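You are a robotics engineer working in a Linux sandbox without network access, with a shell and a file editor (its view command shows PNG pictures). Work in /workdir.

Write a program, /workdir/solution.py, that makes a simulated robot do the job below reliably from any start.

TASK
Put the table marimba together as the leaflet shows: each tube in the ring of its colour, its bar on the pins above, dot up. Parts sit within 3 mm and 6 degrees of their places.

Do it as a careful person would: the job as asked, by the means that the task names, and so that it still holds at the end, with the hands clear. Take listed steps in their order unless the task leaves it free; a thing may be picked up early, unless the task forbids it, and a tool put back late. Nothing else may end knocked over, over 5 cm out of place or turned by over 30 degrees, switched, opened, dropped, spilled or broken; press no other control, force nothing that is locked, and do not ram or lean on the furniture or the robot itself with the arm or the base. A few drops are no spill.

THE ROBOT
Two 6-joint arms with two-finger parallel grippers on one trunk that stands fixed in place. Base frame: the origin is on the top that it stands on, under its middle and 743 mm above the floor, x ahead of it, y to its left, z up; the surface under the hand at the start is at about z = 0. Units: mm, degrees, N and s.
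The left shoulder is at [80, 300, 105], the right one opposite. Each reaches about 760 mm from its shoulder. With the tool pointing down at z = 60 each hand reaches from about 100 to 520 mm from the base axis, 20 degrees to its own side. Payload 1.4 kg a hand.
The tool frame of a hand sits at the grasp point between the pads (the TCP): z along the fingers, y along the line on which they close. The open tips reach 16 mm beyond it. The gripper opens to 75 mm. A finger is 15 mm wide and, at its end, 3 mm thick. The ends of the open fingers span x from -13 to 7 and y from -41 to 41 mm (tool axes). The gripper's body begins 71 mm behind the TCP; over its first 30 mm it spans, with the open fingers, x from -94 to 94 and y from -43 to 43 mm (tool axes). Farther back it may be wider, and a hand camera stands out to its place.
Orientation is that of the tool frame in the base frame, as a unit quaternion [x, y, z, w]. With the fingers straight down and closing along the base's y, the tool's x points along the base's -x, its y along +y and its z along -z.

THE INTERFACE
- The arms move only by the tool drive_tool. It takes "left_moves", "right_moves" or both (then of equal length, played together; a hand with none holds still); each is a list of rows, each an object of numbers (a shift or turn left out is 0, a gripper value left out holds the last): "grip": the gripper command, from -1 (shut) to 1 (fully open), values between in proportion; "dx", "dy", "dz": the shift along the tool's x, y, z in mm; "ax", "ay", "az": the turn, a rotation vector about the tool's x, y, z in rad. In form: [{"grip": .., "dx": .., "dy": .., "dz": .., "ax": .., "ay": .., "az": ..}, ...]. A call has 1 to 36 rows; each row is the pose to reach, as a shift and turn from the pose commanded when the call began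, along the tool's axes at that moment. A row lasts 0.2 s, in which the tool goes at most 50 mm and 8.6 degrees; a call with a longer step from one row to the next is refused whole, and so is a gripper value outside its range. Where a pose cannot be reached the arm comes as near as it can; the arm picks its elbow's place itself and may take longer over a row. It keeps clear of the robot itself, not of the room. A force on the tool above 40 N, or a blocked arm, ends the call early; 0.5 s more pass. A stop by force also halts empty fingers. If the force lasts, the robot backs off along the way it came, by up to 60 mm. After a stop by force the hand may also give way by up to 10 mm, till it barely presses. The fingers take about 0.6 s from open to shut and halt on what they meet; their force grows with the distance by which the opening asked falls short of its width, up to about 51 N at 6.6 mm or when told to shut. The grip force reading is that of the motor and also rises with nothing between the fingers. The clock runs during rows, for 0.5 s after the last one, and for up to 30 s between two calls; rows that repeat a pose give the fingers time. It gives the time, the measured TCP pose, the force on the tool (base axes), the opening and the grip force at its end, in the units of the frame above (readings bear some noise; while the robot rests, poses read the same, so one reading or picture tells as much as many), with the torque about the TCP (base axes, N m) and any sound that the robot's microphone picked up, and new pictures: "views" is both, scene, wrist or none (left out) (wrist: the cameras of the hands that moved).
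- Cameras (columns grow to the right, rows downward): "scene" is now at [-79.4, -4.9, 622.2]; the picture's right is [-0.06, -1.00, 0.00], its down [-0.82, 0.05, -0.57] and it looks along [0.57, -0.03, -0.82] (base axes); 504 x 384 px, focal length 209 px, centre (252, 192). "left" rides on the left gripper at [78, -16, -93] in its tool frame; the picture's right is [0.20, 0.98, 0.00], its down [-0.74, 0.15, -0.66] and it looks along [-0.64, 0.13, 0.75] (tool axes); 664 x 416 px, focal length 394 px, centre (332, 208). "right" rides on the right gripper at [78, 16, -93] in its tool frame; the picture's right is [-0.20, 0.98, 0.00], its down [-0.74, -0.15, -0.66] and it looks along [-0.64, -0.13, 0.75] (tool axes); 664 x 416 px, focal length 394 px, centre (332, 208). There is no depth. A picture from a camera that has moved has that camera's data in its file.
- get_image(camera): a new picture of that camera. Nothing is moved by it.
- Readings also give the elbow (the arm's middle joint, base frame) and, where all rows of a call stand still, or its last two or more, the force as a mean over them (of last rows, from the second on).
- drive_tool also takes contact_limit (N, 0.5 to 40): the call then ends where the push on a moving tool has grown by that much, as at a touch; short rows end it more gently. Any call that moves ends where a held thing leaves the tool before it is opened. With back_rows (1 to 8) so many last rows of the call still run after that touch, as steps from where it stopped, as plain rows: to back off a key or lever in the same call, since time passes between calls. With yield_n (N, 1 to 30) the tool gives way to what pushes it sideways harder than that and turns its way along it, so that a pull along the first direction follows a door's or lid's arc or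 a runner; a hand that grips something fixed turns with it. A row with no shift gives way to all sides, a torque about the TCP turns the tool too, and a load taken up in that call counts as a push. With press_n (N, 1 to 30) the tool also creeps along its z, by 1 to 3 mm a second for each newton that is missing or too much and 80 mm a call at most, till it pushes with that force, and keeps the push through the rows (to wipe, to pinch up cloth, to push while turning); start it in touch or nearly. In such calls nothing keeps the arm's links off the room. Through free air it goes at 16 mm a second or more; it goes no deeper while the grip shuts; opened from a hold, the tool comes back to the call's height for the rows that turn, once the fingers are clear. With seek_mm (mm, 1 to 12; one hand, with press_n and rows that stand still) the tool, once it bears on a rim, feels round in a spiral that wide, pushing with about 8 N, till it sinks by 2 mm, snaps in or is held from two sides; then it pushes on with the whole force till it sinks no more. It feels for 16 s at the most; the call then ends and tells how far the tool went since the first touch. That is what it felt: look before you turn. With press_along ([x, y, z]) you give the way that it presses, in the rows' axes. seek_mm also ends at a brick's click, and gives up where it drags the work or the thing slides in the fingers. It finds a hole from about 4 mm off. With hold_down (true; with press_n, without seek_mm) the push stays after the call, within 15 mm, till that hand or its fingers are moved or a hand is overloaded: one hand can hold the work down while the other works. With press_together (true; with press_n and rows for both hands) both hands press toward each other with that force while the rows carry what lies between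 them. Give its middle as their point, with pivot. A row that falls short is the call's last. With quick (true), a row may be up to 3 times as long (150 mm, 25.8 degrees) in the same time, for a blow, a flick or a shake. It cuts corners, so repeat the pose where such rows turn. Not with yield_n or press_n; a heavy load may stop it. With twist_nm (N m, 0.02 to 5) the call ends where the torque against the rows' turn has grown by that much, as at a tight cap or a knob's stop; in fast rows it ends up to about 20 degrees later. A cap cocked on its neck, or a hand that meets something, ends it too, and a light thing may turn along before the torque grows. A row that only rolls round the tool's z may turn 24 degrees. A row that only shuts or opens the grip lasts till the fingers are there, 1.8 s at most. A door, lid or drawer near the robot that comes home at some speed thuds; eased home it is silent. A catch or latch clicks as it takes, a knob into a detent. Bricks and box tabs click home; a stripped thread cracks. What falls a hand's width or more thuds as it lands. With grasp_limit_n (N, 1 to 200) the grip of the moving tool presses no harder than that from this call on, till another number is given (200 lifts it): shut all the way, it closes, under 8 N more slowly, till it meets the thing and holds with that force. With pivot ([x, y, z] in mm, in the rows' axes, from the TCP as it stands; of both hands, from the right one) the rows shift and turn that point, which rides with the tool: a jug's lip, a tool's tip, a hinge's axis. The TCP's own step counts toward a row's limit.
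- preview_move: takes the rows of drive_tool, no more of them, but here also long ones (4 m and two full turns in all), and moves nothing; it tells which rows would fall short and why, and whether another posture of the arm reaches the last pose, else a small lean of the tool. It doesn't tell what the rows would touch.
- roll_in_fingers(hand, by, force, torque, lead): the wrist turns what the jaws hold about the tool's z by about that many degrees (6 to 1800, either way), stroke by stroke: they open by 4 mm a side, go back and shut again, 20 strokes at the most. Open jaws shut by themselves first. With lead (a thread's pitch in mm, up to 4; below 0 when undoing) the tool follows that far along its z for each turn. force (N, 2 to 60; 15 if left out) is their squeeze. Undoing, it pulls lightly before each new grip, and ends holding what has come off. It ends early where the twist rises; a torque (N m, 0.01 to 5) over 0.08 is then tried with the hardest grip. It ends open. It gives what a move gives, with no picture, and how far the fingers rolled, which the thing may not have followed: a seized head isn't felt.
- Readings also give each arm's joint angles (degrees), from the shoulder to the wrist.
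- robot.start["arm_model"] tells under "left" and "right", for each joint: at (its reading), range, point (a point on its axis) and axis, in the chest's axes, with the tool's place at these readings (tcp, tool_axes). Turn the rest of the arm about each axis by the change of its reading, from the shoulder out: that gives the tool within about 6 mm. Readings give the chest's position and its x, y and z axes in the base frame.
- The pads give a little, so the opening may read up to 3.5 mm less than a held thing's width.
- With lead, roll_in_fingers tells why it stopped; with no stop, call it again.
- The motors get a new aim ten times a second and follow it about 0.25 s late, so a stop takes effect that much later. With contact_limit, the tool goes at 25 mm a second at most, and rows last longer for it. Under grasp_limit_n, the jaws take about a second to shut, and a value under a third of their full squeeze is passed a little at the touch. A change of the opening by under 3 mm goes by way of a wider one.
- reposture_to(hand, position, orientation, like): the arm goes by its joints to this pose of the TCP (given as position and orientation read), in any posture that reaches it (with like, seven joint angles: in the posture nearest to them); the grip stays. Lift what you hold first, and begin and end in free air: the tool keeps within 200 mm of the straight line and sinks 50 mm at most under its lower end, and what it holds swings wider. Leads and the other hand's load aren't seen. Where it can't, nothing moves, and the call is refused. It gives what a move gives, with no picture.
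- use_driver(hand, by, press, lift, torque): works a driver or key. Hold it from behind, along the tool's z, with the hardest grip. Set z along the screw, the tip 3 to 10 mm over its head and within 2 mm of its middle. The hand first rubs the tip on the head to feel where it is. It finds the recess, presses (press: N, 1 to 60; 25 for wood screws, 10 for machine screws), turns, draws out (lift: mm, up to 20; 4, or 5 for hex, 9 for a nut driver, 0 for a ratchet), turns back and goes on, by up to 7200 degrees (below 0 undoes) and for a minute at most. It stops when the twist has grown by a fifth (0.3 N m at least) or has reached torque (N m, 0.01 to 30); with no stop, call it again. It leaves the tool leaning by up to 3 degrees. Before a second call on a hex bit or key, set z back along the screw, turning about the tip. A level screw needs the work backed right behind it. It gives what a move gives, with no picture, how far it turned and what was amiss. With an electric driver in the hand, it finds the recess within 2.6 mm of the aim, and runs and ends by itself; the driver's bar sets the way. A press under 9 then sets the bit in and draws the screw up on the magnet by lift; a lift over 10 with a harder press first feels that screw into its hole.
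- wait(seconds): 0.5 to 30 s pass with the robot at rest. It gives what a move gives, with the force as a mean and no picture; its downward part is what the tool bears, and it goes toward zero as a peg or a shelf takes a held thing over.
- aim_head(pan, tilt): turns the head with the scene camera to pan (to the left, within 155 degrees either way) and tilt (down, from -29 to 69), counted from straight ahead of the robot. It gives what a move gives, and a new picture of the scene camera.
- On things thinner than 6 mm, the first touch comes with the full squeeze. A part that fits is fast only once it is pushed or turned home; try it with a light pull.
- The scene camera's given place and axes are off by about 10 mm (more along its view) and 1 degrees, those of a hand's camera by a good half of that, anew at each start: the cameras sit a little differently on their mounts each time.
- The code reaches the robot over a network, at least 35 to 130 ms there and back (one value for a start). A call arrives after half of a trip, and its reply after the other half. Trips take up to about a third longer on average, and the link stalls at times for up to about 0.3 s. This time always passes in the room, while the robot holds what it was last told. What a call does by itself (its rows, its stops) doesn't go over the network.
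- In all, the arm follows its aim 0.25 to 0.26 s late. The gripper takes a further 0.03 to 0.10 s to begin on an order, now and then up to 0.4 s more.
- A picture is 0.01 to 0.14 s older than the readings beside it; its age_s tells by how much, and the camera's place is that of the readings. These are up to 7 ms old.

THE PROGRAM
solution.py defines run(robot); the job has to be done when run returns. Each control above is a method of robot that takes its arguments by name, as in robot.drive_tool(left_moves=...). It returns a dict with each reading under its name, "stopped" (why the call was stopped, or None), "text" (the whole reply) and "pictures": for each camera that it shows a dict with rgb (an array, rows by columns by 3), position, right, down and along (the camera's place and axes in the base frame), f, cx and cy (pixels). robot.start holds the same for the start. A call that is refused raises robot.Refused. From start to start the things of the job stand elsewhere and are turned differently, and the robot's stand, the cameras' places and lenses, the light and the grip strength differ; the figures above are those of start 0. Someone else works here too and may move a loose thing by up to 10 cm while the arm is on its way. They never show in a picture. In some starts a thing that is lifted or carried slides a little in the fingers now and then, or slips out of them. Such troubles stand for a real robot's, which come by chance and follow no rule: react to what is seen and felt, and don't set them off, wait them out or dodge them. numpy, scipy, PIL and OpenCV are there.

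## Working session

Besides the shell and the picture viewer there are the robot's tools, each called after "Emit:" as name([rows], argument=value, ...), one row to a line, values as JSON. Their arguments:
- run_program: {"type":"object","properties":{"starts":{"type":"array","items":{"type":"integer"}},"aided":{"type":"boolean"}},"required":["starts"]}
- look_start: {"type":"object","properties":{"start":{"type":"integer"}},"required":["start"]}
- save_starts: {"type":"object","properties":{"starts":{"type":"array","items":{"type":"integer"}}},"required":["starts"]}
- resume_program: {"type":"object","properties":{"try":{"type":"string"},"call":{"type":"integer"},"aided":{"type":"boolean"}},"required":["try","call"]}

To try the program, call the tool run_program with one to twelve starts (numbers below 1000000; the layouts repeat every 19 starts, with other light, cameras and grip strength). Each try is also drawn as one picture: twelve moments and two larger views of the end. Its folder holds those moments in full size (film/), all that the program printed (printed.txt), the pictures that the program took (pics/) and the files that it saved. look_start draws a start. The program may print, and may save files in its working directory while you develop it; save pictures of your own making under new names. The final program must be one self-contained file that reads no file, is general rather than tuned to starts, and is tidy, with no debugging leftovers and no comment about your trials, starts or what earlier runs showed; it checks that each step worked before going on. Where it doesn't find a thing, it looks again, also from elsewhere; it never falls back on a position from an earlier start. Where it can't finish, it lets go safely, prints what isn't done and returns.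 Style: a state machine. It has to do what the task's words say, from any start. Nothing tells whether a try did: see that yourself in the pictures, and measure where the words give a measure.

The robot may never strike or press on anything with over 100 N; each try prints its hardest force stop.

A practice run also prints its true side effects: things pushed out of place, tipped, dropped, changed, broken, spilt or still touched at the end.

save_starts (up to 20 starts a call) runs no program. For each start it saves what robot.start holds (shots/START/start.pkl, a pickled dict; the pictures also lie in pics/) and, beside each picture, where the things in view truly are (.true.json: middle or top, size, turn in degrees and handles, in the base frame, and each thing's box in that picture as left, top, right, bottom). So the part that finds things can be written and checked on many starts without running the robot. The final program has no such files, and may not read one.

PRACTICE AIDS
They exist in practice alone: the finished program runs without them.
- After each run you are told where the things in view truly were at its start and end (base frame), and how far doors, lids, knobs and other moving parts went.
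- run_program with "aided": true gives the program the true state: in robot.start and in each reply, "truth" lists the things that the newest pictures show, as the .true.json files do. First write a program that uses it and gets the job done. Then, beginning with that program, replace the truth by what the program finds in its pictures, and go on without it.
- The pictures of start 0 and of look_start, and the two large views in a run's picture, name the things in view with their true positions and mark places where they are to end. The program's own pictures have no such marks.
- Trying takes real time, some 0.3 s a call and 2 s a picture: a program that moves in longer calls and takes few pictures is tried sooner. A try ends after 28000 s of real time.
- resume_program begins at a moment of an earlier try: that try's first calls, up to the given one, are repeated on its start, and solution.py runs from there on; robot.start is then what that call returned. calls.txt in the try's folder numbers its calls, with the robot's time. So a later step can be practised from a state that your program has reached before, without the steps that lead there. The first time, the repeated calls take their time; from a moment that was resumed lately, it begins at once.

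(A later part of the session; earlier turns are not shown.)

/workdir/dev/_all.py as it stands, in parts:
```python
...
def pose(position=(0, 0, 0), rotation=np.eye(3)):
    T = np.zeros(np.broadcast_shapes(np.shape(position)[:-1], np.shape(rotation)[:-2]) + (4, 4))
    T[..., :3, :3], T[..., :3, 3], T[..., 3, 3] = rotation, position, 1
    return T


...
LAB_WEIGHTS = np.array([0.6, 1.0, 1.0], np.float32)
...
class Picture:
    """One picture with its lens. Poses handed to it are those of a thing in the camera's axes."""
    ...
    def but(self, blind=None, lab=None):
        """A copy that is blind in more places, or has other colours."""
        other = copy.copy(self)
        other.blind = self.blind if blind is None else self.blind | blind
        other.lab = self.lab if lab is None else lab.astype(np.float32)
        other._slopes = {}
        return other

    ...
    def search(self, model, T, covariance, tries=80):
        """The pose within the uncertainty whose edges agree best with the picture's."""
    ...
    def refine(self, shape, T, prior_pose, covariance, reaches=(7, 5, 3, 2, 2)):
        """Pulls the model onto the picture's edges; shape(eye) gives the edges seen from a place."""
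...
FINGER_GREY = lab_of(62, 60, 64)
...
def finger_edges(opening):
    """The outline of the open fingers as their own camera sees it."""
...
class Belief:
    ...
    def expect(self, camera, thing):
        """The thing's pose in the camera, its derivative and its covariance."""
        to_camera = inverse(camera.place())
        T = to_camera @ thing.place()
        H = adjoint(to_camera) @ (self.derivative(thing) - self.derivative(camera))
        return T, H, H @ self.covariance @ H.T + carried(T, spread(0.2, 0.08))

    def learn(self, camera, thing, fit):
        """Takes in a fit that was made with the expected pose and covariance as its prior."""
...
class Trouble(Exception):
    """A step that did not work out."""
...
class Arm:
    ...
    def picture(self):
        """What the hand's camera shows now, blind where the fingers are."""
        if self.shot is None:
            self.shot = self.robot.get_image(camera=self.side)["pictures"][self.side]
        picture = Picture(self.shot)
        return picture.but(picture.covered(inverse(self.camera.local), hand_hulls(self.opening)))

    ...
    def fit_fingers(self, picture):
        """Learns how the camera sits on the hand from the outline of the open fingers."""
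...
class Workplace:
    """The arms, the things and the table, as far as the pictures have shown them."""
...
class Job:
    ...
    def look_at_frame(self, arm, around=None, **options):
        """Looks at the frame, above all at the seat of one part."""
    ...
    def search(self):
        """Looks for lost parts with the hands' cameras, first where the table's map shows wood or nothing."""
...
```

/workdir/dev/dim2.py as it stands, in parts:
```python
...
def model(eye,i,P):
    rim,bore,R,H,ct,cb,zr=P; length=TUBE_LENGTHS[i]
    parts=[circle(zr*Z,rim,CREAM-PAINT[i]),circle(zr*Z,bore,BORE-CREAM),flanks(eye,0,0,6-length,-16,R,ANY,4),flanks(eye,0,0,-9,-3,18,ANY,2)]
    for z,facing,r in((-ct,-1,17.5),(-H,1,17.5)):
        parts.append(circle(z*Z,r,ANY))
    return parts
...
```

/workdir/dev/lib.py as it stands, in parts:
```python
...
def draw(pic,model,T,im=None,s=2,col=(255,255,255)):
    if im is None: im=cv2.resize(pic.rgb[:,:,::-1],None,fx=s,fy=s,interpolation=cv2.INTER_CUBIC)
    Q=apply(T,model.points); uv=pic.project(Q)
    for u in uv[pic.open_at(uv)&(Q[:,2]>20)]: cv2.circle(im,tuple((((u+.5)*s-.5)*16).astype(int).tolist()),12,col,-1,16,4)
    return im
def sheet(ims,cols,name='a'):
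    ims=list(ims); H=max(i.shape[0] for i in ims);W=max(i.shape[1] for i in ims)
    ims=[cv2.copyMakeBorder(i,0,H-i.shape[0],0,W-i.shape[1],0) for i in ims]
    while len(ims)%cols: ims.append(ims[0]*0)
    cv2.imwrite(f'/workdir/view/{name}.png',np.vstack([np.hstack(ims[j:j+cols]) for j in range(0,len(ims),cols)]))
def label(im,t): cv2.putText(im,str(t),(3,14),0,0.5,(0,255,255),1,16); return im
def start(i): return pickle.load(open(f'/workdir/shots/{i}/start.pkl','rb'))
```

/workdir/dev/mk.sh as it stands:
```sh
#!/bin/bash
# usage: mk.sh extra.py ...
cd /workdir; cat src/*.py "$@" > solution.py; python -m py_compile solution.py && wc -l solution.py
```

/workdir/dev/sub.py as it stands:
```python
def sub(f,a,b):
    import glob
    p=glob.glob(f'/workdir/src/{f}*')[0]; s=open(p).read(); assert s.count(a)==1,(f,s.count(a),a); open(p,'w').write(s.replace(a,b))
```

```bash
cd /workdir; cat src/20_fit.py; cat src/60_workplace.py
```

```text
# ---------------------------------------------------------------- fitting edge models to pictures

# Edges hold, for each sample: its place, the edge's direction, the way out of the thing's surface,
# the colour step (Lab, inside less outside; zero where any step will do) and the length it stands for.
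Edges = namedtuple("Edges", "points along outward step length")
Fit = namedtuple("Fit", "pose information quality support")
LAB_WEIGHTS = np.array([0.6, 1.0, 1.0], np.float32)
ANY = np.zeros(3)
SCENE_FIT, GOOD_FIT, SURE_FIT, LOOSE_FIT, ENOUGH_EDGES = 0.42, 0.55, 0.76, 0.84, 22.0


def edges(points, along, outward, step, length):
    n = len(points)
    columns = [np.broadcast_to(v, (n, 3)) for v in (points, along, outward, unit(step * LAB_WEIGHTS))]
    return Edges(*columns, np.full(n, length))


def joined(parts):
    return Edges(*(np.concatenate(column) for column in zip(*parts)))


def chosen(model, keep):
    return Edges(*(column[keep] for column in model))


def placed(T, model):
    R = T[:3, :3].T
    return Edges(apply(T, model.points), model.along @ R, model.outward @ R, model.step, model.length)


def line(start, end, outward, step, spacing=4.0):
    start, end = np.array(start, float), np.array(end, float)
    length = np.linalg.norm(end - start)
    n = max(1, int(round(length / spacing)))
    points = start + (end - start) * ((np.arange(n) + 0.5) / n)[:, None]
    return edges(points, unit(end - start), outward, step, length / n)


def circle(centre, radius, step, n=36):
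    a = np.arange(n) * 2 * np.pi / n
    out = np.stack([np.cos(a), np.sin(a), 0 * a], axis=1)
    return edges(np.array(centre) + radius * out, np.cross(Z, out), out, step, 2 * np.pi * radius / n)


def flanks(eye, x, y, low, high, radius, step, spacing):
    """The two outlines of an upright cylinder."""
    to_eye = np.array([eye[0] - x, eye[1] - y, 0.0])
    c = min(radius / max(np.linalg.norm(to_eye), 1e-6), 1.0)
    front = unit(to_eye)
    parts = []
    for side in (1, -1):
        out = c * front + side * np.sqrt(1 - c * c) * np.cross(Z, front)
        foot = np.array([x, y, 0.0]) + radius * out
        parts.append(line(foot + low * Z, foot + high * Z, out, step, spacing))
    return joined(parts)


def to_lab(rgb):
    return cv2.cvtColor(np.asarray(rgb, np.float32) / 255, cv2.COLOR_RGB2Lab)


class Picture:
    """One picture with its lens. Poses handed to it are those of a thing in the camera's axes."""

    def __init__(self, shot):
        self.rgb = np.asarray(shot["rgb"])
        self.size = np.array(self.rgb.shape[1::-1])
        self.f, self.centre = shot["f"], np.array([shot["cx"], shot["cy"]]) - 0.5
        axes = np.array([shot["right"], shot["down"], shot["along"]]).T
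        self.told = pose(shot["position"], Rotation.from_matrix(axes).as_matrix())
        self.lab = cv2.GaussianBlur(to_lab(self.rgb) * LAB_WEIGHTS, (0, 0), 0.6)
        self.blind = np.zeros(self.rgb.shape[:2], np.uint8)
        self._slopes = {}

    def project(self, Q):
        return self.f * Q[..., :2] / np.maximum(Q[..., 2:], 1.0) + self.centre

    def open_at(self, uv, border=3):
        inside = np.all((uv > border) & (uv < self.size - 1 - border), axis=-1)
        i = np.clip(uv, 0, self.size - 1).astype(int)
        return inside & (self.blind[i[..., 1], i[..., 0]] == 0)

    def covered(self, T, hulls, border=3):
        """The mask of convex solids, each given by its corners."""
        mask = np.zeros_like(self.blind)
        for hull in hulls:
            Q = apply(T, hull)
            ahead, behind = Q[Q[:, 2] > 10, None], Q[Q[:, 2] <= 10]
            cuts = ahead + (behind - ahead) * (ahead[..., 2:] - 10) / (ahead[..., 2:] - behind[:, 2:])
            if len(ahead):
                uv = self.project(np.vstack([ahead[:, 0], cuts.reshape(-1, 3)]))
                cv2.fillConvexPoly(mask, cv2.convexHull(np.round(uv).astype(np.int32)), 1)
        return cv2.dilate(mask, np.ones((2 * border + 1,) * 2, np.uint8))

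    def but(self, blind=None, lab=None):
        """A copy that is blind in more places, or has other colours."""
        other = copy.copy(self)
        other.blind = self.blind if blind is None else self.blind | blind
        other.lab = self.lab if lab is None else lab.astype(np.float32)
        other._slopes = {}
        return other

    def colours(self, uv):
        uv = np.asarray(uv, np.float32)
        return cv2.remap(self.lab, uv[..., 0], uv[..., 1], cv2.INTER_CUBIC, borderMode=cv2.BORDER_REPLICATE)

    def slopes(self, scale):
        """Colour gradients of bounded size, in a picture that is smaller by the scale."""
        if scale not in self._slopes:
            small = cv2.resize(self.lab, None, fx=1 / scale, fy=1 / scale, interpolation=cv2.INTER_AREA)
            g = np.dstack([cv2.Sobel(small, cv2.CV_32F, 1, 0) / 4, cv2.Sobel(small, cv2.CV_32F, 0, 1) / 4])
            g /= np.sqrt((g * g).sum(axis=2, keepdims=True) + 12.0 ** 2)
            g[cv2.resize(self.blind, small.shape[1::-1], interpolation=cv2.INTER_NEAREST) > 0] = 0
            self._slopes[scale] = cv2.GaussianBlur(g, (0, 0), 0.7)
        return self._slopes[scale]

    def trace(self, model, T):
        """Where the samples fall, their normals, their weights and how they move with the pose."""
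        Q = apply(T, model.points)
        uv = self.project(Q)
        tangent = (self.project(Q + 0.1 * model.along @ T[:3, :3].T) - uv) * 10
        outward = self.project(Q + 0.1 * model.outward @ T[:3, :3].T) - uv
        normal = unit(tangent[:, ::-1] * [-1, 1])
        normal *= np.where((normal * outward).sum(axis=1) < 0, -1, 1)[:, None]
        weight = np.minimum(np.linalg.norm(tangent, axis=1) * model.length / 6, 1.5) * (Q[:, 2] > 25)
        depth = np.maximum(Q[:, 2:], 1.0)
        du = self.f / depth * (X - Q[:, :1] / depth * Z)
        dv = self.f / depth * (Y - Q[:, 1:2] / depth * Z)
        J = np.stack([np.hstack([du, np.cross(Q, du)]), np.hstack([dv, np.cross(Q, dv)])], axis=1)
        return uv, normal, weight, J

    def search(self, model, T, covariance, tries=80):
        """The pose within the uncertainty whose edges agree best with the picture's."""
        uv, _, weight, J = self.trace(model, T)
        keep = np.flatnonzero((weight > 0) & np.all(np.abs(uv - self.centre) < self.size / 2 + 30, axis=1))
        if len(keep) < 8:
            return T
        keep = keep[::1 + len(keep) // 350]
        model, J, share = chosen(model, keep), J[keep], weight[keep] / weight[keep].sum()
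        root = np.linalg.cholesky(covariance + 1e-12 * np.eye(6))
        A = J @ root
        mean = np.einsum("n,nij->ij", share, A)
        reach = float(np.clip(2.7 * np.linalg.norm(mean, 2), 3, 110))
        rest = ((A - mean) * np.sqrt(share)[:, None, None]).reshape(-1, 6)
        _, sizes, ways = np.linalg.svd(rest, full_matrices=False)
        scale = 3 if reach > 40 and self.f > 300 else 2 if reach > 12 and self.f > 300 else 1
        pitch = 2.2 * scale
        while np.prod(2 * np.round(2.2 * sizes / pitch) + 1) > 2 * tries:
            pitch *= 1.15
        steps = [np.arange(-round(2.2 * s / pitch), round(2.2 * s / pitch) + 1) * pitch / max(s, 1e-6) for s in sizes]
        grid = np.array([g for g in itertools.product(*steps) if np.linalg.norm(g) < 2.9]) @ ways
        r = int(reach / scale) + 1
        slopes = np.pad(self.slopes(scale), ((2 * r, 2 * r), (2 * r, 2 * r), (0, 0)))
        shifts = np.dstack(np.meshgrid(np.arange(-r, r + 1), np.arange(-r, r + 1))) * float(scale)
        undo = np.linalg.pinv(mean)
        best = (-np.inf, None)
        for g in grid:
            g = g - undo @ (mean @ g)
            trial = from_twist(root @ g) @ T
            uv, normal, _, _ = self.trace(model, trial)
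            kernel = -(normal[:, :, None] * model.step[:, None, :]).reshape(-1, 6) * share[:, None]
            corner = np.round((uv + 0.5) / scale - 0.5).astype(int) + r
            ok = np.all((corner >= 0) & (corner < np.array(slopes.shape[1::-1]) - 2 * r), axis=1)
            score = np.zeros((2 * r + 1, 2 * r + 1), np.float32)
            for (u, v), k in zip(corner[ok], kernel[ok].astype(np.float32)):
                score += slopes[v:v + 2 * r + 1, u:u + 2 * r + 1] @ k
            score = score * np.exp(-0.015 * (((shifts @ undo.T + g) ** 2).sum(axis=2)))
            i = np.unravel_index(score.argmax(), score.shape)
            if score[i] > best[0]:
                best = (score[i], uv + shifts[i], trial)
        _, goal, trial = best
        prior = np.linalg.inv(root @ root.T)
        for _ in range(3):
            uv, _, _, J = self.trace(model, trial)
            H = np.einsum("n,nij,nik->jk", share, J, J) + prior
            b = np.einsum("n,nij,ni->j", share, J, goal - uv) - prior @ to_twist(trial @ inverse(T))
            trial = from_twist(np.linalg.solve(H, b)) @ trial
        return trial

    def nearest_edges(self, model, uv, normal, reach):
        """For each sample, the offset along its normal of the best colour step, and how good that is."""
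        offsets = np.arange(-reach - 1.25, reach + 1.26, 0.5)
        spots = uv[:, None] + offsets[None, :, None] * normal[:, None]
        side = normal[:, None, ::-1] * [-1, 1]
        profile = (self.colours(spots) * 2 + self.colours(spots + side) + self.colours(spots - side)) / 4
        step = profile[:, :-3] - profile[:, 3:]
        offsets = offsets[:-3] + 0.75
        size = np.linalg.norm(step, axis=2)
        signed = np.any(model.step != 0, axis=1)[:, None]
        response = np.where(signed, np.einsum("nkc,nc->nk", step, model.step), 0.8 * size)
        before, here, after = response[:, :-2], response[:, 1:-1], response[:, 2:]
        merit = np.clip(here / np.sqrt(size[:, 1:-1] ** 2 + 5.0 ** 2), 0, None) ** 1.5
        merit *= (here >= before) & (here > after)
        j = (merit * np.exp(-0.5 * (offsets[1:-1] / reach) ** 2)).argmax(axis=1)
        at = np.arange(len(j)), j
        fine = 0.25 * (before[at] - after[at]) / np.minimum(before[at] - 2 * here[at] + after[at], -1e-6)
        return offsets[1:-1][j] + np.clip(fine, -0.25, 0.25), merit[at]

    def refine(self, shape, T, prior_pose, covariance, reaches=(7, 5, 3, 2, 2)):
        """Pulls the model onto the picture's edges; shape(eye) gives the edges seen from a place."""
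        prior = np.linalg.inv(covariance + 1e-12 * np.eye(6))
        fit = Fit(T, np.zeros((6, 6)), 0.0, 0.0)
        for reach in reaches:
            model = shape(inverse(T)[:3, 3])
            uv, normal, weight, _ = self.trace(model, T)
            keep = self.open_at(uv) & (weight > 0)
            if keep.sum() < 6:
                return Fit(T, np.zeros((6, 6)), 0.0, 0.0)
            model, uv, normal, weight = chosen(model, keep), uv[keep], normal[keep], weight[keep]
            offset, merit = self.nearest_edges(model, uv, normal, reach)
            goal = uv + offset[:, None] * normal
            trust = np.clip(merit / 0.4, 0, 1) * (merit > 0.08)
            for width in (reach / 2, reach / 3, reach / 3):
                uv, _, _, J = self.trace(model, T)
                miss = ((goal - uv) * normal).sum(axis=1)
                J = np.einsum("ni,nij->nj", normal, J)
                w = weight * trust / (1 + (miss / width) ** 2) ** 2 / max(1.0, reach / 2)
                H = J.T @ (w[:, None] * J)
                b = J.T @ (w * miss) - prior @ to_twist(T @ inverse(prior_pose))
                T = from_twist(np.linalg.solve(H + prior, b)) @ T
            support = float((weight * trust * (np.abs(miss) < 1.0)).sum())
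            fit = Fit(T, H, support / weight.sum(), support)
        return fit

    def find(self, shape, T, covariance, tries=80):
        """Fits a model whose pose is known as well as the covariance says (a twist in camera axes)."""
        start = self.search(shape(inverse(T)[:3, 3]), T, covariance, tries)
        fits = [self.refine(shape, s, T, covariance) for s in (start, T)]
        return max(fits, key=lambda fit: fit.support * fit.quality)


# ---------------------------------------------------------------- keeping track of everything

View = namedtuple("View", "camera picture")
Trial = namedtuple("Trial", "merit fit prior")


class Workplace:
    """The arms, the things and the table, as far as the pictures have shown them."""

    def __init__(self, robot):
        self.robot, self.belief = robot, Belief()
        self.arms = [Arm(robot, side, self.belief) for side in ("left", "right")]
        self.head = Body(self.belief)
        self.scene_camera = Body(self.belief, self.head, covariance=spread((8, 8, 14), 1.1))
        self.frame = Frame(self.belief)
        self.parts = [kind(self.belief, i) for kind in (Tube, Bar) for i in range(5)]
        self.things = [self.frame] + self.parts
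        self.table, self.fences, self.scenes = Table(), None, []
        self.footholds = [(0, 0, 0)] + [arm.chain.foot for arm in self.arms]

    def other(self, arm):
        return self.arms[arm is self.arms[0]]

    def loose(self):
        """The parts that are not yet in the frame, in the leaflet's order."""
        return [part for part in self.parts if part not in self.frame.seated]

    def solids(self, *but):
        return [solid for thing in self.things if thing not in but for solid in thing.obstacles()]

    def obstacles(self, arm, *but):
        """All that the arm has to keep clear of, with the other arm taken as parked."""
        other = self.other(arm)
        return MAST + HEAD + self.fences + arm_solids(other, other.PARKED) + self.solids(arm.load, *but)

    def hand_view(self, arm):
        picture = arm.picture()
        return View(arm.camera, picture.but(self.mask(arm.camera, picture, MAST + arm_solids(self.other(arm)))))

    def scene_view(self, pan, tilt):
        picture = Picture(self.robot.aim_head(pan=pan, tilt=tilt)["pictures"]["scene"])
        self.head.local = picture.told
        robot = MAST + [solid for arm in self.arms for solid in arm_solids(arm)]
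        self.scenes.append(picture.but(self.mask(self.scene_camera, picture, robot)))
        return View(self.scene_camera, self.scenes[-1])

    @staticmethod
    def mask(camera, picture, solids, border=0):
        return picture.covered(inverse(camera.place()), [corners(solid) for solid in solids], border)

    def map_table(self):
        """Draws the table anew from the newest scene pictures."""
        self.table = Table()
        for picture in self.scenes:
            self.head.local = picture.told
            self.add_to_map(View(self.scene_camera, picture))

    def add_to_map(self, view):
        """Enters what a view shows of the table, leaving out what is known to stand on it."""
        self.table.read(view.picture.but(self.mask(*view, self.solids(), 4)), view.camera.place())

    def prospects(self, points):
        """For points over the table and over the frame, how likely a lost part is to be there."""
        table, grid = self.table, self.table.GRID
        top = np.where(table.top(np.array(self.footholds)), 1, 0.1 * ~table.seen)
        reach = np.min([np.linalg.norm(grid - arm.chain.foot, axis=-1) for arm in self.arms], axis=0)
        fixed = MAST + self.fences + [solid for arm in self.arms for solid in arm_foot(arm)]
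        free = (clearance(grid + 12 * Z, fixed + self.solids()) > 18) * np.clip((780 - reach) / 200, 0, 1)
        likely = np.where(table.seen, np.where(table.bare, 0.004, np.where(table.wooden, 1.0, 0.1)), 0.1)
        haunts = sum(np.exp(-0.5 * (np.linalg.norm((points - part.last_seen[:3, 3])[:, :2], axis=1) / 130) ** 2)
                     for part in self.parts if not part.found and part.last_seen is not None)
        on_table = table.at(cv2.blur(likely * top * free, (3, 3)), points)
        return np.where(points[:, 2] > SHELF_Z, 8 * haunts, on_table * (1 + 20 * haunts))

    def shape(self, thing):
        """The thing's edges that nothing else hides, as a function of the eye."""
        others = moved(inverse(thing.place()), self.solids(thing))

        def visible(eye):
            model = thing.edges(eye)
            return chosen(model, ~hidden(eye, model.points + 2 * unit(eye - model.points), others, 0.5))
        return visible

    def track(self, view, thing, least=GOOD_FIT):
        """Fits the thing where it is expected or close by. True if it is there, None if too little shows to tell."""
        camera, picture = view
        T, _, covariance = self.belief.expect(camera, thing)
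        shape = self.shape(thing)
        uv, _, weight, _ = picture.trace(shape(inverse(T)[:3, 3]), T)
        shown = picture.open_at(uv) & (weight > 0)
        if weight[shown].sum() < ENOUGH_EDGES:
            return None
        telling = shown.sum() > 0.3 * len(thing.edges(inverse(T)[:3, 3]).points)
        fit = picture.find(shape, T, covariance)
        change = to_twist(fit.pose @ inverse(T))
        strained = change @ np.linalg.solve(covariance, change) > 25
        if telling and (strained or fit.quality < 0.88):
            loose = picture.find(shape, T, covariance + carried(T, thing.slack()))
            if loose.quality > least + 0.1 and loose.support > (0.95 if strained else 1.12) * fit.support:
                far = np.linalg.norm(loose.pose[:3, 3] - T[:3, 3]) > 25
                if far and thing.shows_its_colour(picture, loose.pose) is False:
                    return False
                thing.doubt(thing.slack())
                fit, strained = loose, False
        if strained or fit.quality < least or fit.support < ENOUGH_EDGES / 2:
            return False if telling else None
        if thing.parent is None and not thing.upright() and thing.shows_its_colour(picture, fit.pose) is False:
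            return False
        self.belief.learn(camera, thing, fit)
        return True

    def track_load(self, view, part):
        """Fits a held part, which may have slid or swung between the pads."""
        held = part.local
        part.doubt(spread(0.15, 0.15))
        if self.track(view, part):
            return True
        for swing in (20, -20, 40, -40, 60, -60):
            part.put(part.parent, pose(8 * Z) @ turned(Y, swing) @ pose(-8 * Z) @ held, part.slack())
            if self.track(view, part, SURE_FIT):
                return True
        part.put(part.parent, held, part.slack() / 4)
        return False

    def trials(self, view, thing, guesses, least=SURE_FIT, parent=None, doubt=None):
        """Fits a lost thing from each guess, and keeps the fits that show its edges and its colours.

        Unless a doubt is given, the thing rests on the table as guessed.
        """
        before, kept = (thing.parent, thing.local), []
        for guess in guesses:
            prior = parent, guess, resting(guess, 25, 6) if doubt is None else doubt
            thing.put(*prior)
            T, _, covariance = self.belief.expect(view.camera, thing)
            fit = view.picture.refine(self.shape(thing), T, T, covariance, (9, 7, 5, 3, 2, 2))
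            if fit.quality > least and fit.support > ENOUGH_EDGES and thing.shows_its_colour(view.picture, fit.pose):
                kept.append(Trial(fit.quality ** 3 * fit.support * (1.15 if doubt is None else 1), fit, prior))
        thing.parent, thing.local = before
        return kept

    def confirm(self, view, thing, trials):
        """Takes the best of the trials for the thing's pose."""
        if trials:
            best = max(trials, key=lambda trial: trial.merit)
            thing.put(*best.prior)
            self.belief.learn(view.camera, thing, best.fit)
            thing.found = True
            self.footholds.append(thing.place()[:3, 3])
        return thing.found

    def find_frame(self, view, least=GOOD_FIT):
        covered = [part.index for part in self.frame.seated if isinstance(part, Bar)]
        self.frame.lose()
        guesses = spot_frame(view.picture, view.camera.place(), covered)
        return self.confirm(view, self.frame, self.trials(view, self.frame, guesses, least))

    def find_parts(self, view):
        """Looks for the lost parts. One that was seen before may also be in its seat, or have fallen anywhere."""
        camera, table = view.camera.place(), view.picture.but(self.mask(*view, self.solids()))
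        for spot, kind in ((spot_tubes, Tube), (spot_bars, Bar)):
            lost = [part for part in self.parts if isinstance(part, kind) and not part.found]
            spotted = list(spot(table, camera)) if lost else []
            for part in lost:
                guesses = [guess for index, guess in spotted if index == part.index]
                if part.last_seen is None:
                    self.confirm(view, part, self.trials(view, part, guesses))
                elif not self.confirm(view, part, self.trials(view, part, [part.seat], SURE_FIT, self.frame, spread(4, 4))):
                    guesses += [guess for guess in part.fallen(view.picture, table, camera)
                                if guess[2, 3] < 90 or clearance(guess[:3, 3], self.frame.obstacles()) < 55]
                    askew = self.trials(view, part, guesses, LOOSE_FIT, doubt=spread(10, 12))
                    rests = [T for trial in askew for T in part.rests_like(camera @ trial.fit.pose, camera[:3, 3])]
                    self.confirm(view, part, askew + self.trials(view, part, rests, LOOSE_FIT))

    def scan(self, view):
        """Checks all that the picture shows, and looks in it for what is missing."""
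        if self.track(view, self.frame) is False and not self.find_frame(view):
            raise Trouble("the frame is not where it was")
        for part in self.loose():
            free = part.found and part.parent in (None, self.frame)
            if free and self.well_seen(view, part) and self.track(view, part) is False:
                part.lose()
        self.find_parts(view)

    def well_seen(self, view, part):
        eye, points = view.camera.place()[:3, 3], part.place()[None, :3, 3]
        return (sharpness(view.camera.place(), view.picture, points)[0] > 0.3
                and not hidden(eye, points, self.solids(part), 10)[0])
```

```bash
cd /workdir; grep -n "def finger_edges" -A28 src/*.py | cut -d- -f3- | head -60; grep -n FINGER_GREY src/*.py; cat dev/lib.py; cat dev/sub.py
cat > dev/t8.py <<'E'
from lib import *
import sys
i=int(sys.argv[1]); side=sys.argv[2]
st=start(i); w=Workplace(type('R',(),dict(start=st))); a=w.arms[side=='right']
p=a.picture(); T,_,cov=a.belief.expect(a.camera,a); model=finger_edges(a.opening); p.blind[:]=0
br=np.linalg.norm(p.lab-FINGER_GREY*LAB_WEIGHTS,axis=2)
ims=[label(draw(p,model,T,None,1),'prior')]
for lo,hi in ((6,18),(3,10),(2,6)):
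    q=p.but(lab=24/(hi-lo)*np.clip(br,lo,hi)[...,None]*X); first=q.search(model,T,2*cov,300)
    fit=p.refine(lambda eye: model._replace(step=0*model.step),first,T,cov)
    im=draw(p,model,fit.pose,None,1); ims.append(label(im,f'{lo} {hi} {fit.quality:.2f}'))
    g=((np.clip(br,lo,hi)-lo)/(hi-lo)*255).astype(np.uint8); ims.append(np.dstack([g]*3))
sheet(ims,3)
E
cd dev; python t8.py 55 right
```

```text
src/30_models.py:119:def finger_edges(opening):
    """The outline of the open fingers as their own camera sees it."""
    parts = []
    for side in (1, -1):
        corner = finger(side, opening)
        for a, b, outward in ((0, 1, side * Y), (1, 2, side * Y), (4, 5, -X), (5, 6, -X), (0, 8, Z)):
            parts.append(line(0.88 * corner[a] + 0.12 * corner[b], 0.2 * corner[a] + 0.8 * corner[b], outward, -X, 2))
    return joined(parts)


def hand_hulls(opening):
    hulls = [corners(box((-94, -60, -80), (14, 60, -71)))]
    for side in (1, -1):
        corner = finger(side, opening)
        hulls += [corner[[0, 1, 4, 5, 8, 9, 11]], corner[[1, 2, 3, 6, 7, 9, 10, 11]]]
    return hulls


# Balls (x, y, z, radius) that cover a finger, with y counted outward from its pad, and the rest of the hand.
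FINGER_BALLS = np.array([[4.5, 1.5, 13.5, 2.5], [-3, 1.5, 13.5, 2.5], [3, 2.5, 2, 4], [-12, 2.5, 1, 4], [2, 4, -12, 5],
                         [-25, 4, -14, 5], [-1, 9, -32, 9], [-42, 8, -35, 9], [0, 20, -57, 11], [-30, 15, -55, 14],
                         [-62, 15, -54, 14], [-91, 6, -57, 9], [-91, 22, -57, 9]])
HAND_BALLS = np.array([[x, y, -80, 20] for x in (-78, -44, -8) for y in (-26, 26)]
                      + [[-44, 0, -110, 32], [-44, 0, -150, 34], [-78, 0, -107, 21], [10, -5, -116, 11],
                         [48, -10, -109, 11], [86, -17, -101, 22]], float)
LINK_BALLS = {1: np.array([[0, 0, z, 45] for z in (130, 200, 264)], float),
              2: np.array([[-25, 0, z, 48] for z in (60, 125, 190)], float),
              3: np.array([[0, 0, 0, 45], [0, 0, 74, 38], [-50, 0, 74, 42]], float)}
src/30_models.py:112:FINGER_GREY = lab_of(62, 60, 64)
src/50_arm.py:172:        brightness = np.linalg.norm(picture.lab - FINGER_GREY * LAB_WEIGHTS, axis=2)
import glob,pickle,json,sys,time,os
_src=''.join(open(f).read() for f in sorted(glob.glob('/workdir/src/*.py')))
if os.environ.get('OLD'): _src=open(glob.glob(f"/workdir/runs/{os.environ['OLD']}*")[0]+'/solution.py').read().split('import pickle as _pk')[0]
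exec(compile(_src,'/workdir/dev/_all.py','exec'),globals()); open('/workdir/dev/_all.py','w').write(_src)
np.set_printoptions(linewidth=200,suppress=True,precision=2)
def draw(pic,model,T,im=None,s=2,col=(255,255,255)):
    if im is None: im=cv2.resize(pic.rgb[:,:,::-1],None,fx=s,fy=s,interpolation=cv2.INTER_CUBIC)
    Q=apply(T,model.points); uv=pic.project(Q)
    for u in uv[pic.open_at(uv)&(Q[:,2]>20)]: cv2.circle(im,tuple((((u+.5)*s-.5)*16).astype(int).tolist()),12,col,-1,16,4)
    return im
def sheet(ims,cols,name='a'):
    ims=list(ims); H=max(i.shape[0] for i in ims);W=max(i.shape[1] for i in ims)
    ims=[cv2.copyMakeBorder(i,0,H-i.shape[0],0,W-i.shape[1],0) for i in ims]
    while len(ims)%cols: ims.append(ims[0]*0)
    cv2.imwrite(f'/workdir/view/{name}.png',np.vstack([np.hstack(ims[j:j+cols]) for j in range(0,len(ims),cols)]))
def label(im,t): cv2.putText(im,str(t),(3,14),0,0.5,(0,255,255),1,16); return im
def start(i): return pickle.load(open(f'/workdir/shots/{i}/start.pkl','rb'))
def sub(f,a,b):
    import glob
    p=glob.glob(f'/workdir/src/{f}*')[0]; s=open(p).read(); assert s.count(a)==1,(f,s.count(a),a); open(p,'w').write(s.replace(a,b))
```

View /workdir/view/a.png

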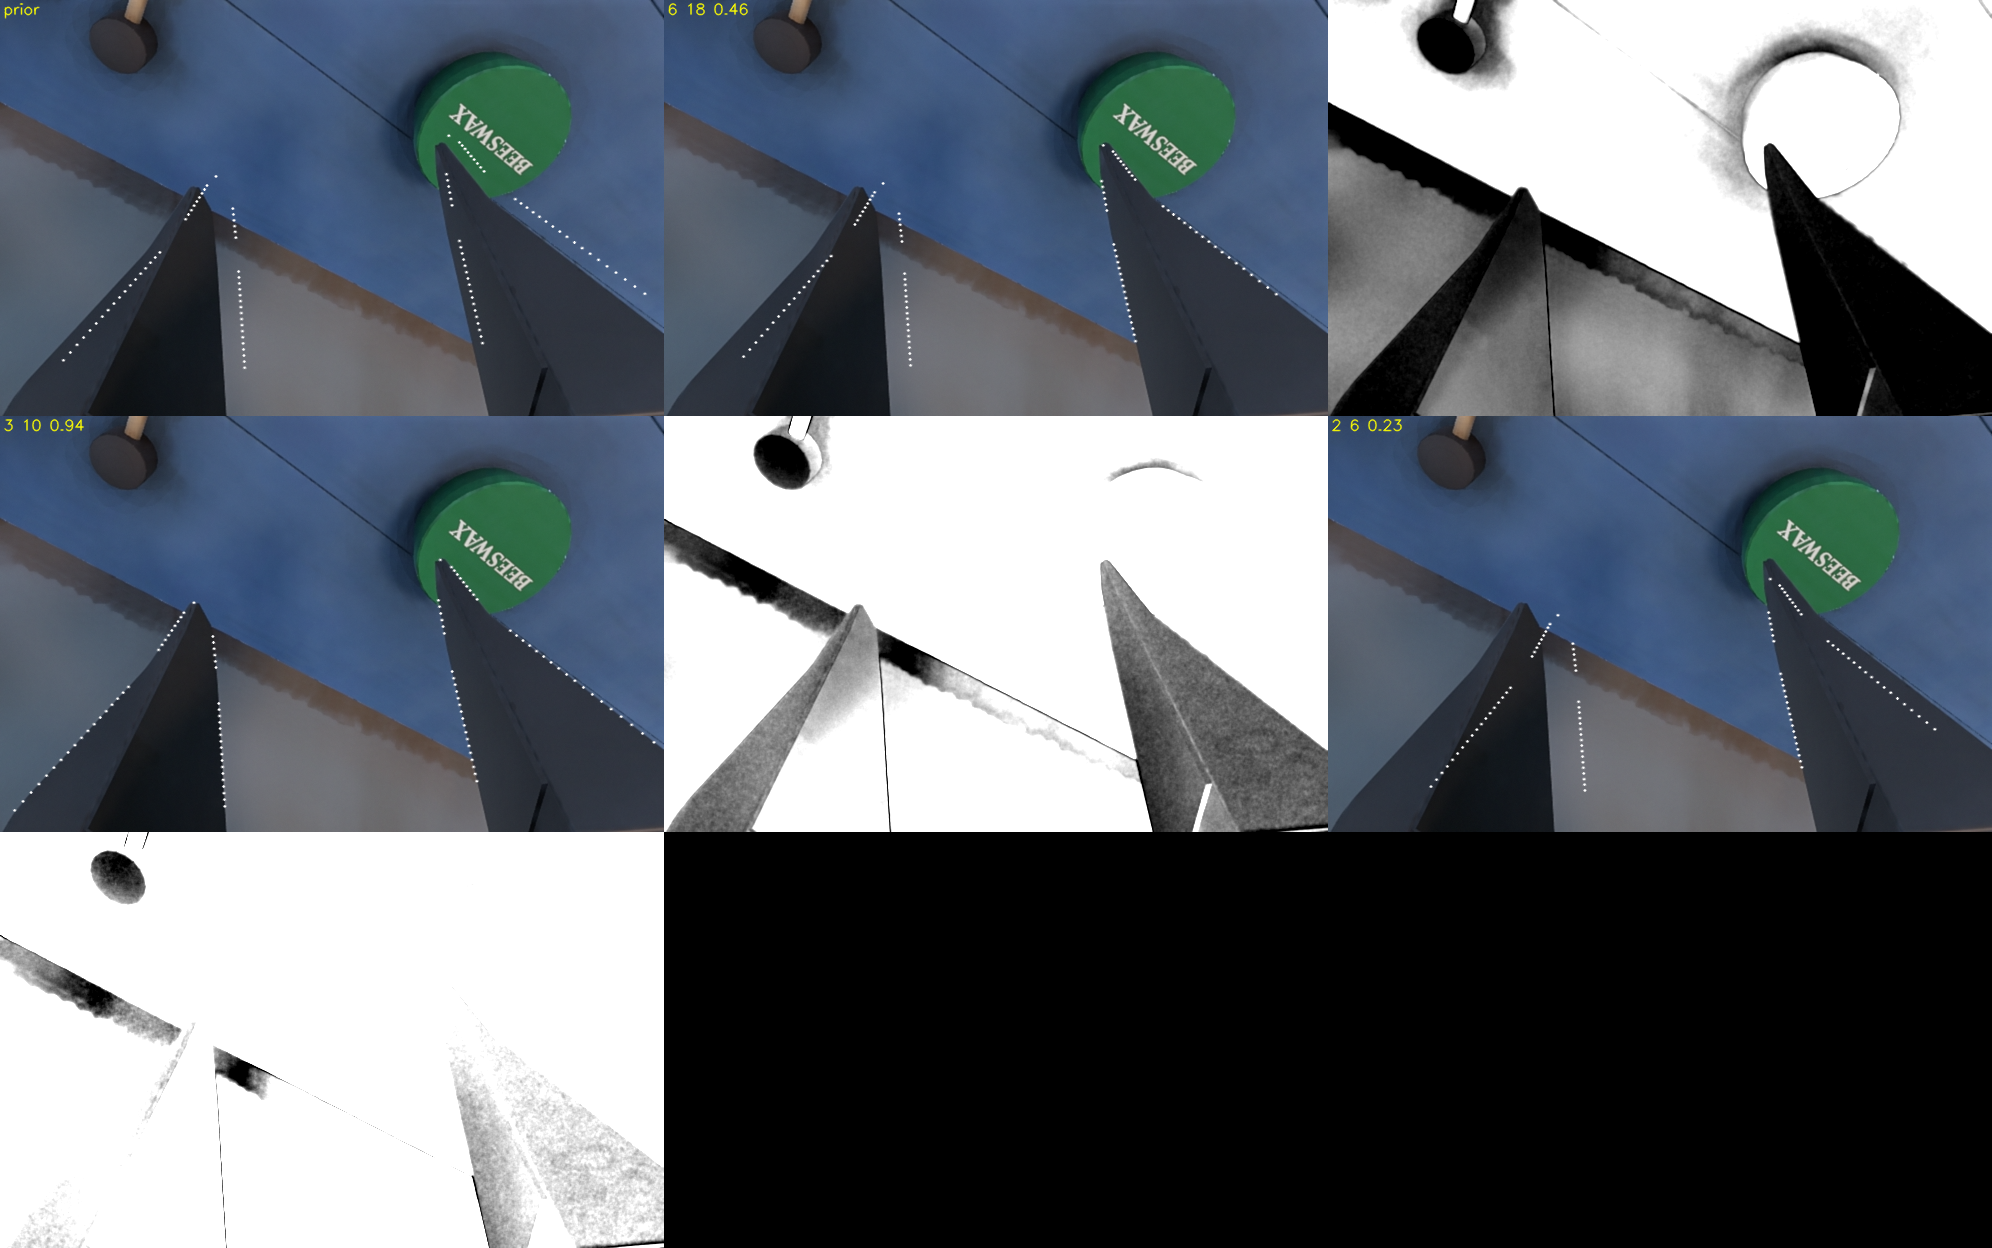

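```bash
cd /workdir/dev; cat > ed.py <<'E'
from sub import sub
sub('50','''    def fit_fingers(self, picture):
        """Learns how the camera sits on the hand from the outline of the open fingers."""
        T, _, covariance = self.belief.expect(self.camera, self)
        model = finger_edges(self.opening)
        picture.blind[:] = 0
        brightness = np.linalg.norm(picture.lab - FINGER_GREY * LAB_WEIGHTS, axis=2)
        first = picture.but(lab=2 * np.clip(brightness, 6, 18)[..., None] * X).search(model, T, 2 * covariance, 300)
        fit = picture.refine(lambda eye: model._replace(step=0 * model.step), first, T, covariance)
        if fit.quality > 0.8:
            self.belief.learn(self.camera, self, fit)
        return fit.quality > 0.8''','''    def fit_fingers(self):
        """Learns how the camera sits on the hand from the outline of the open fingers, if they show well."""
        T, _, covariance = self.belief.expect(self.camera, self)
        model, picture = finger_edges(self.opening), self.picture()
        picture.blind[:] = 0
        unlike = np.linalg.norm(picture.lab - FINGER_GREY * LAB_WEIGHTS, axis=2)
        fits = []
        for contrast in (2 * np.clip(unlike, 6, 18), 3.5 * np.clip(unlike, 3, 10), picture.lab[..., 0]):
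            first = picture.but(lab=contrast[..., None] * X).search(model, T, 2 * covariance, 300)
            fits.append(picture.refine(lambda eye: model._replace(step=0 * model.step), first, T, covariance))
        fit = max(fits, key=lambda fit: fit.quality)
        self.sighted = fit.quality > 0.8
        if self.sighted:
            self.belief.learn(self.camera, self, fit)''')
sub('50','self.aim, self.load, self.ways = self.q.copy(), None, []','self.aim, self.load, self.ways, self.sighted = self.q.copy(), None, [], False')
sub('70','''            if not arm.fit_fingers(arm.picture()):
                print(f"The {arm.side} camera does not show its fingers well.")
''','''            arm.fit_fingers()
''')
sub('70','''                self.look_at_frame(arm, roll=roll, height=190.0)
''','''                self.look_at_frame(arm, roll=roll, height=190.0)
                if not arm.sighted:
                    arm.fit_fingers()
''')
E
python ed.py; cat > t4.py <<'E'
from lib import *
ims=[]
for i in range(59):
    st=start(i); w=Workplace(type('R',(),dict(start=st))); out=[]
    for a in w.arms:
        fits=[]; rf=Picture.refine
        def r2(s,*x,**k): f=rf(s,*x,**k); fits.append(f); return f
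        Picture.refine=r2; p=a.picture(); t=time.time(); a.fit_fingers(); Picture.refine=rf; f=max(fits,key=lambda f:f.quality); out.append('/'.join('%.0f'%(100*g.quality) for g in fits))
        good=[g for g in fits if g.quality>0.8]; d=max(np.linalg.norm(g.pose[:3,3]-f.pose[:3,3]) for g in good)
        if d>0.5: out.append(f'D{d:.1f}')
        if f.quality<0.88: ims.append(label(draw(p,finger_edges(a.opening),f.pose,None,1),f'{i} {a.side} {f.quality:.2f}'))
    print(i,*out,end=' | ')
print(time.time()-t)
if ims: sheet(ims,3)
E
python t4.py
```

```text
0 95/97/97 99/99/99 | 1 99/99/99 97/97/97 | 2 98/98/98 97/97/97 | 3 99/99/99 93/93/93 | 4 96/96/96 99/99/99 | 5 99/99/99 95/95/95 | 6 97/97/97 98/100/98 | 7 95/95/95 99/99/99 | 8 100/100/100 99/99/99 | 9 97/97/97 98/98/98 | 10 100/100/100 96/95/96 | 11 99/99/99 100/100/100 | 12 99/99/99 94/94/94 | 13 97/97/97 97/97/97 | 14 98/98/98 90/90/90 | 15 100/98/100 91/91/91 | 16 99/99/99 98/98/98 | 17 99/99/99 97/97/97 | 18 98/98/98 100/100/100 | 19 99/99/99 96/96/96 | 20 96/96/96 96/96/96 | 21 98/98/98 99/99/99 | 22 98/98/98 99/99/99 | 23 97/97/97 97/97/97 | 24 93/93/93 95/95/95 | 25 97/97/97 96/96/96 | 26 98/98/98 95/95/95 | 27 100/100/100 98/98/98 | 28 97/97/97 100/100/100 | 29 96/96/96 95/95/95 | 30 100/100/100 99/99/99 | 31 98/97/98 94/94/94 | 32 100/100/100 99/99/99 | 33 97/97/97 95/95/95 | 34 99/99/99 96/96/96 | 35 99/99/98 91/91/91 | 36 99/99/99 96/96/96 | 37 95/95/94 97/97/97 | 38 97/97/97 95/95/49 | 39 96/96/96 99/99/99 | 40 98/98/98 98/98/98 | 41 99/99/99 98/98/98 | 42 98/97/98 96/96/96 | 43 97/97/97 96/96/96 | 44 97/97/97 99/99/99 | 45 100/100/100 99/99/99 | 46 97/97/97 95/95/95 | 47 98/98/98 98/98/98 | 48 99/99/99 90/90/90 | 49 98/98/98 99/99/99 | 50 100/100/100 97/97/97 | 51 97/97/97 98/98/98 | 52 97/97/97 97/97/97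 | 53 96/96/96 98/98/98 | 54 95/95/95 95/95/95 | 55 99/99/99 46/94/94 | 56 96/96/96 98/98/98 | 57 97/97/97 93/93/93 | 58 98/98/98 97/97/97 | 0.6854565143585205
```

```bash
cd /workdir/dev; cat > ed.py <<'E'
from sub import sub
sub('70','''                    arm.fit_fingers()
        self.calibrated = True''','''                    arm.fit_fingers()
            if not arm.sighted:
                raise Trouble(f"the {arm.side} camera does not show its fingers")
        self.calibrated = True''')
E
python ed.py; cd ..; dev/mk.sh dev/log.py dev/e12.py
```

```text
2515 solution.py
```

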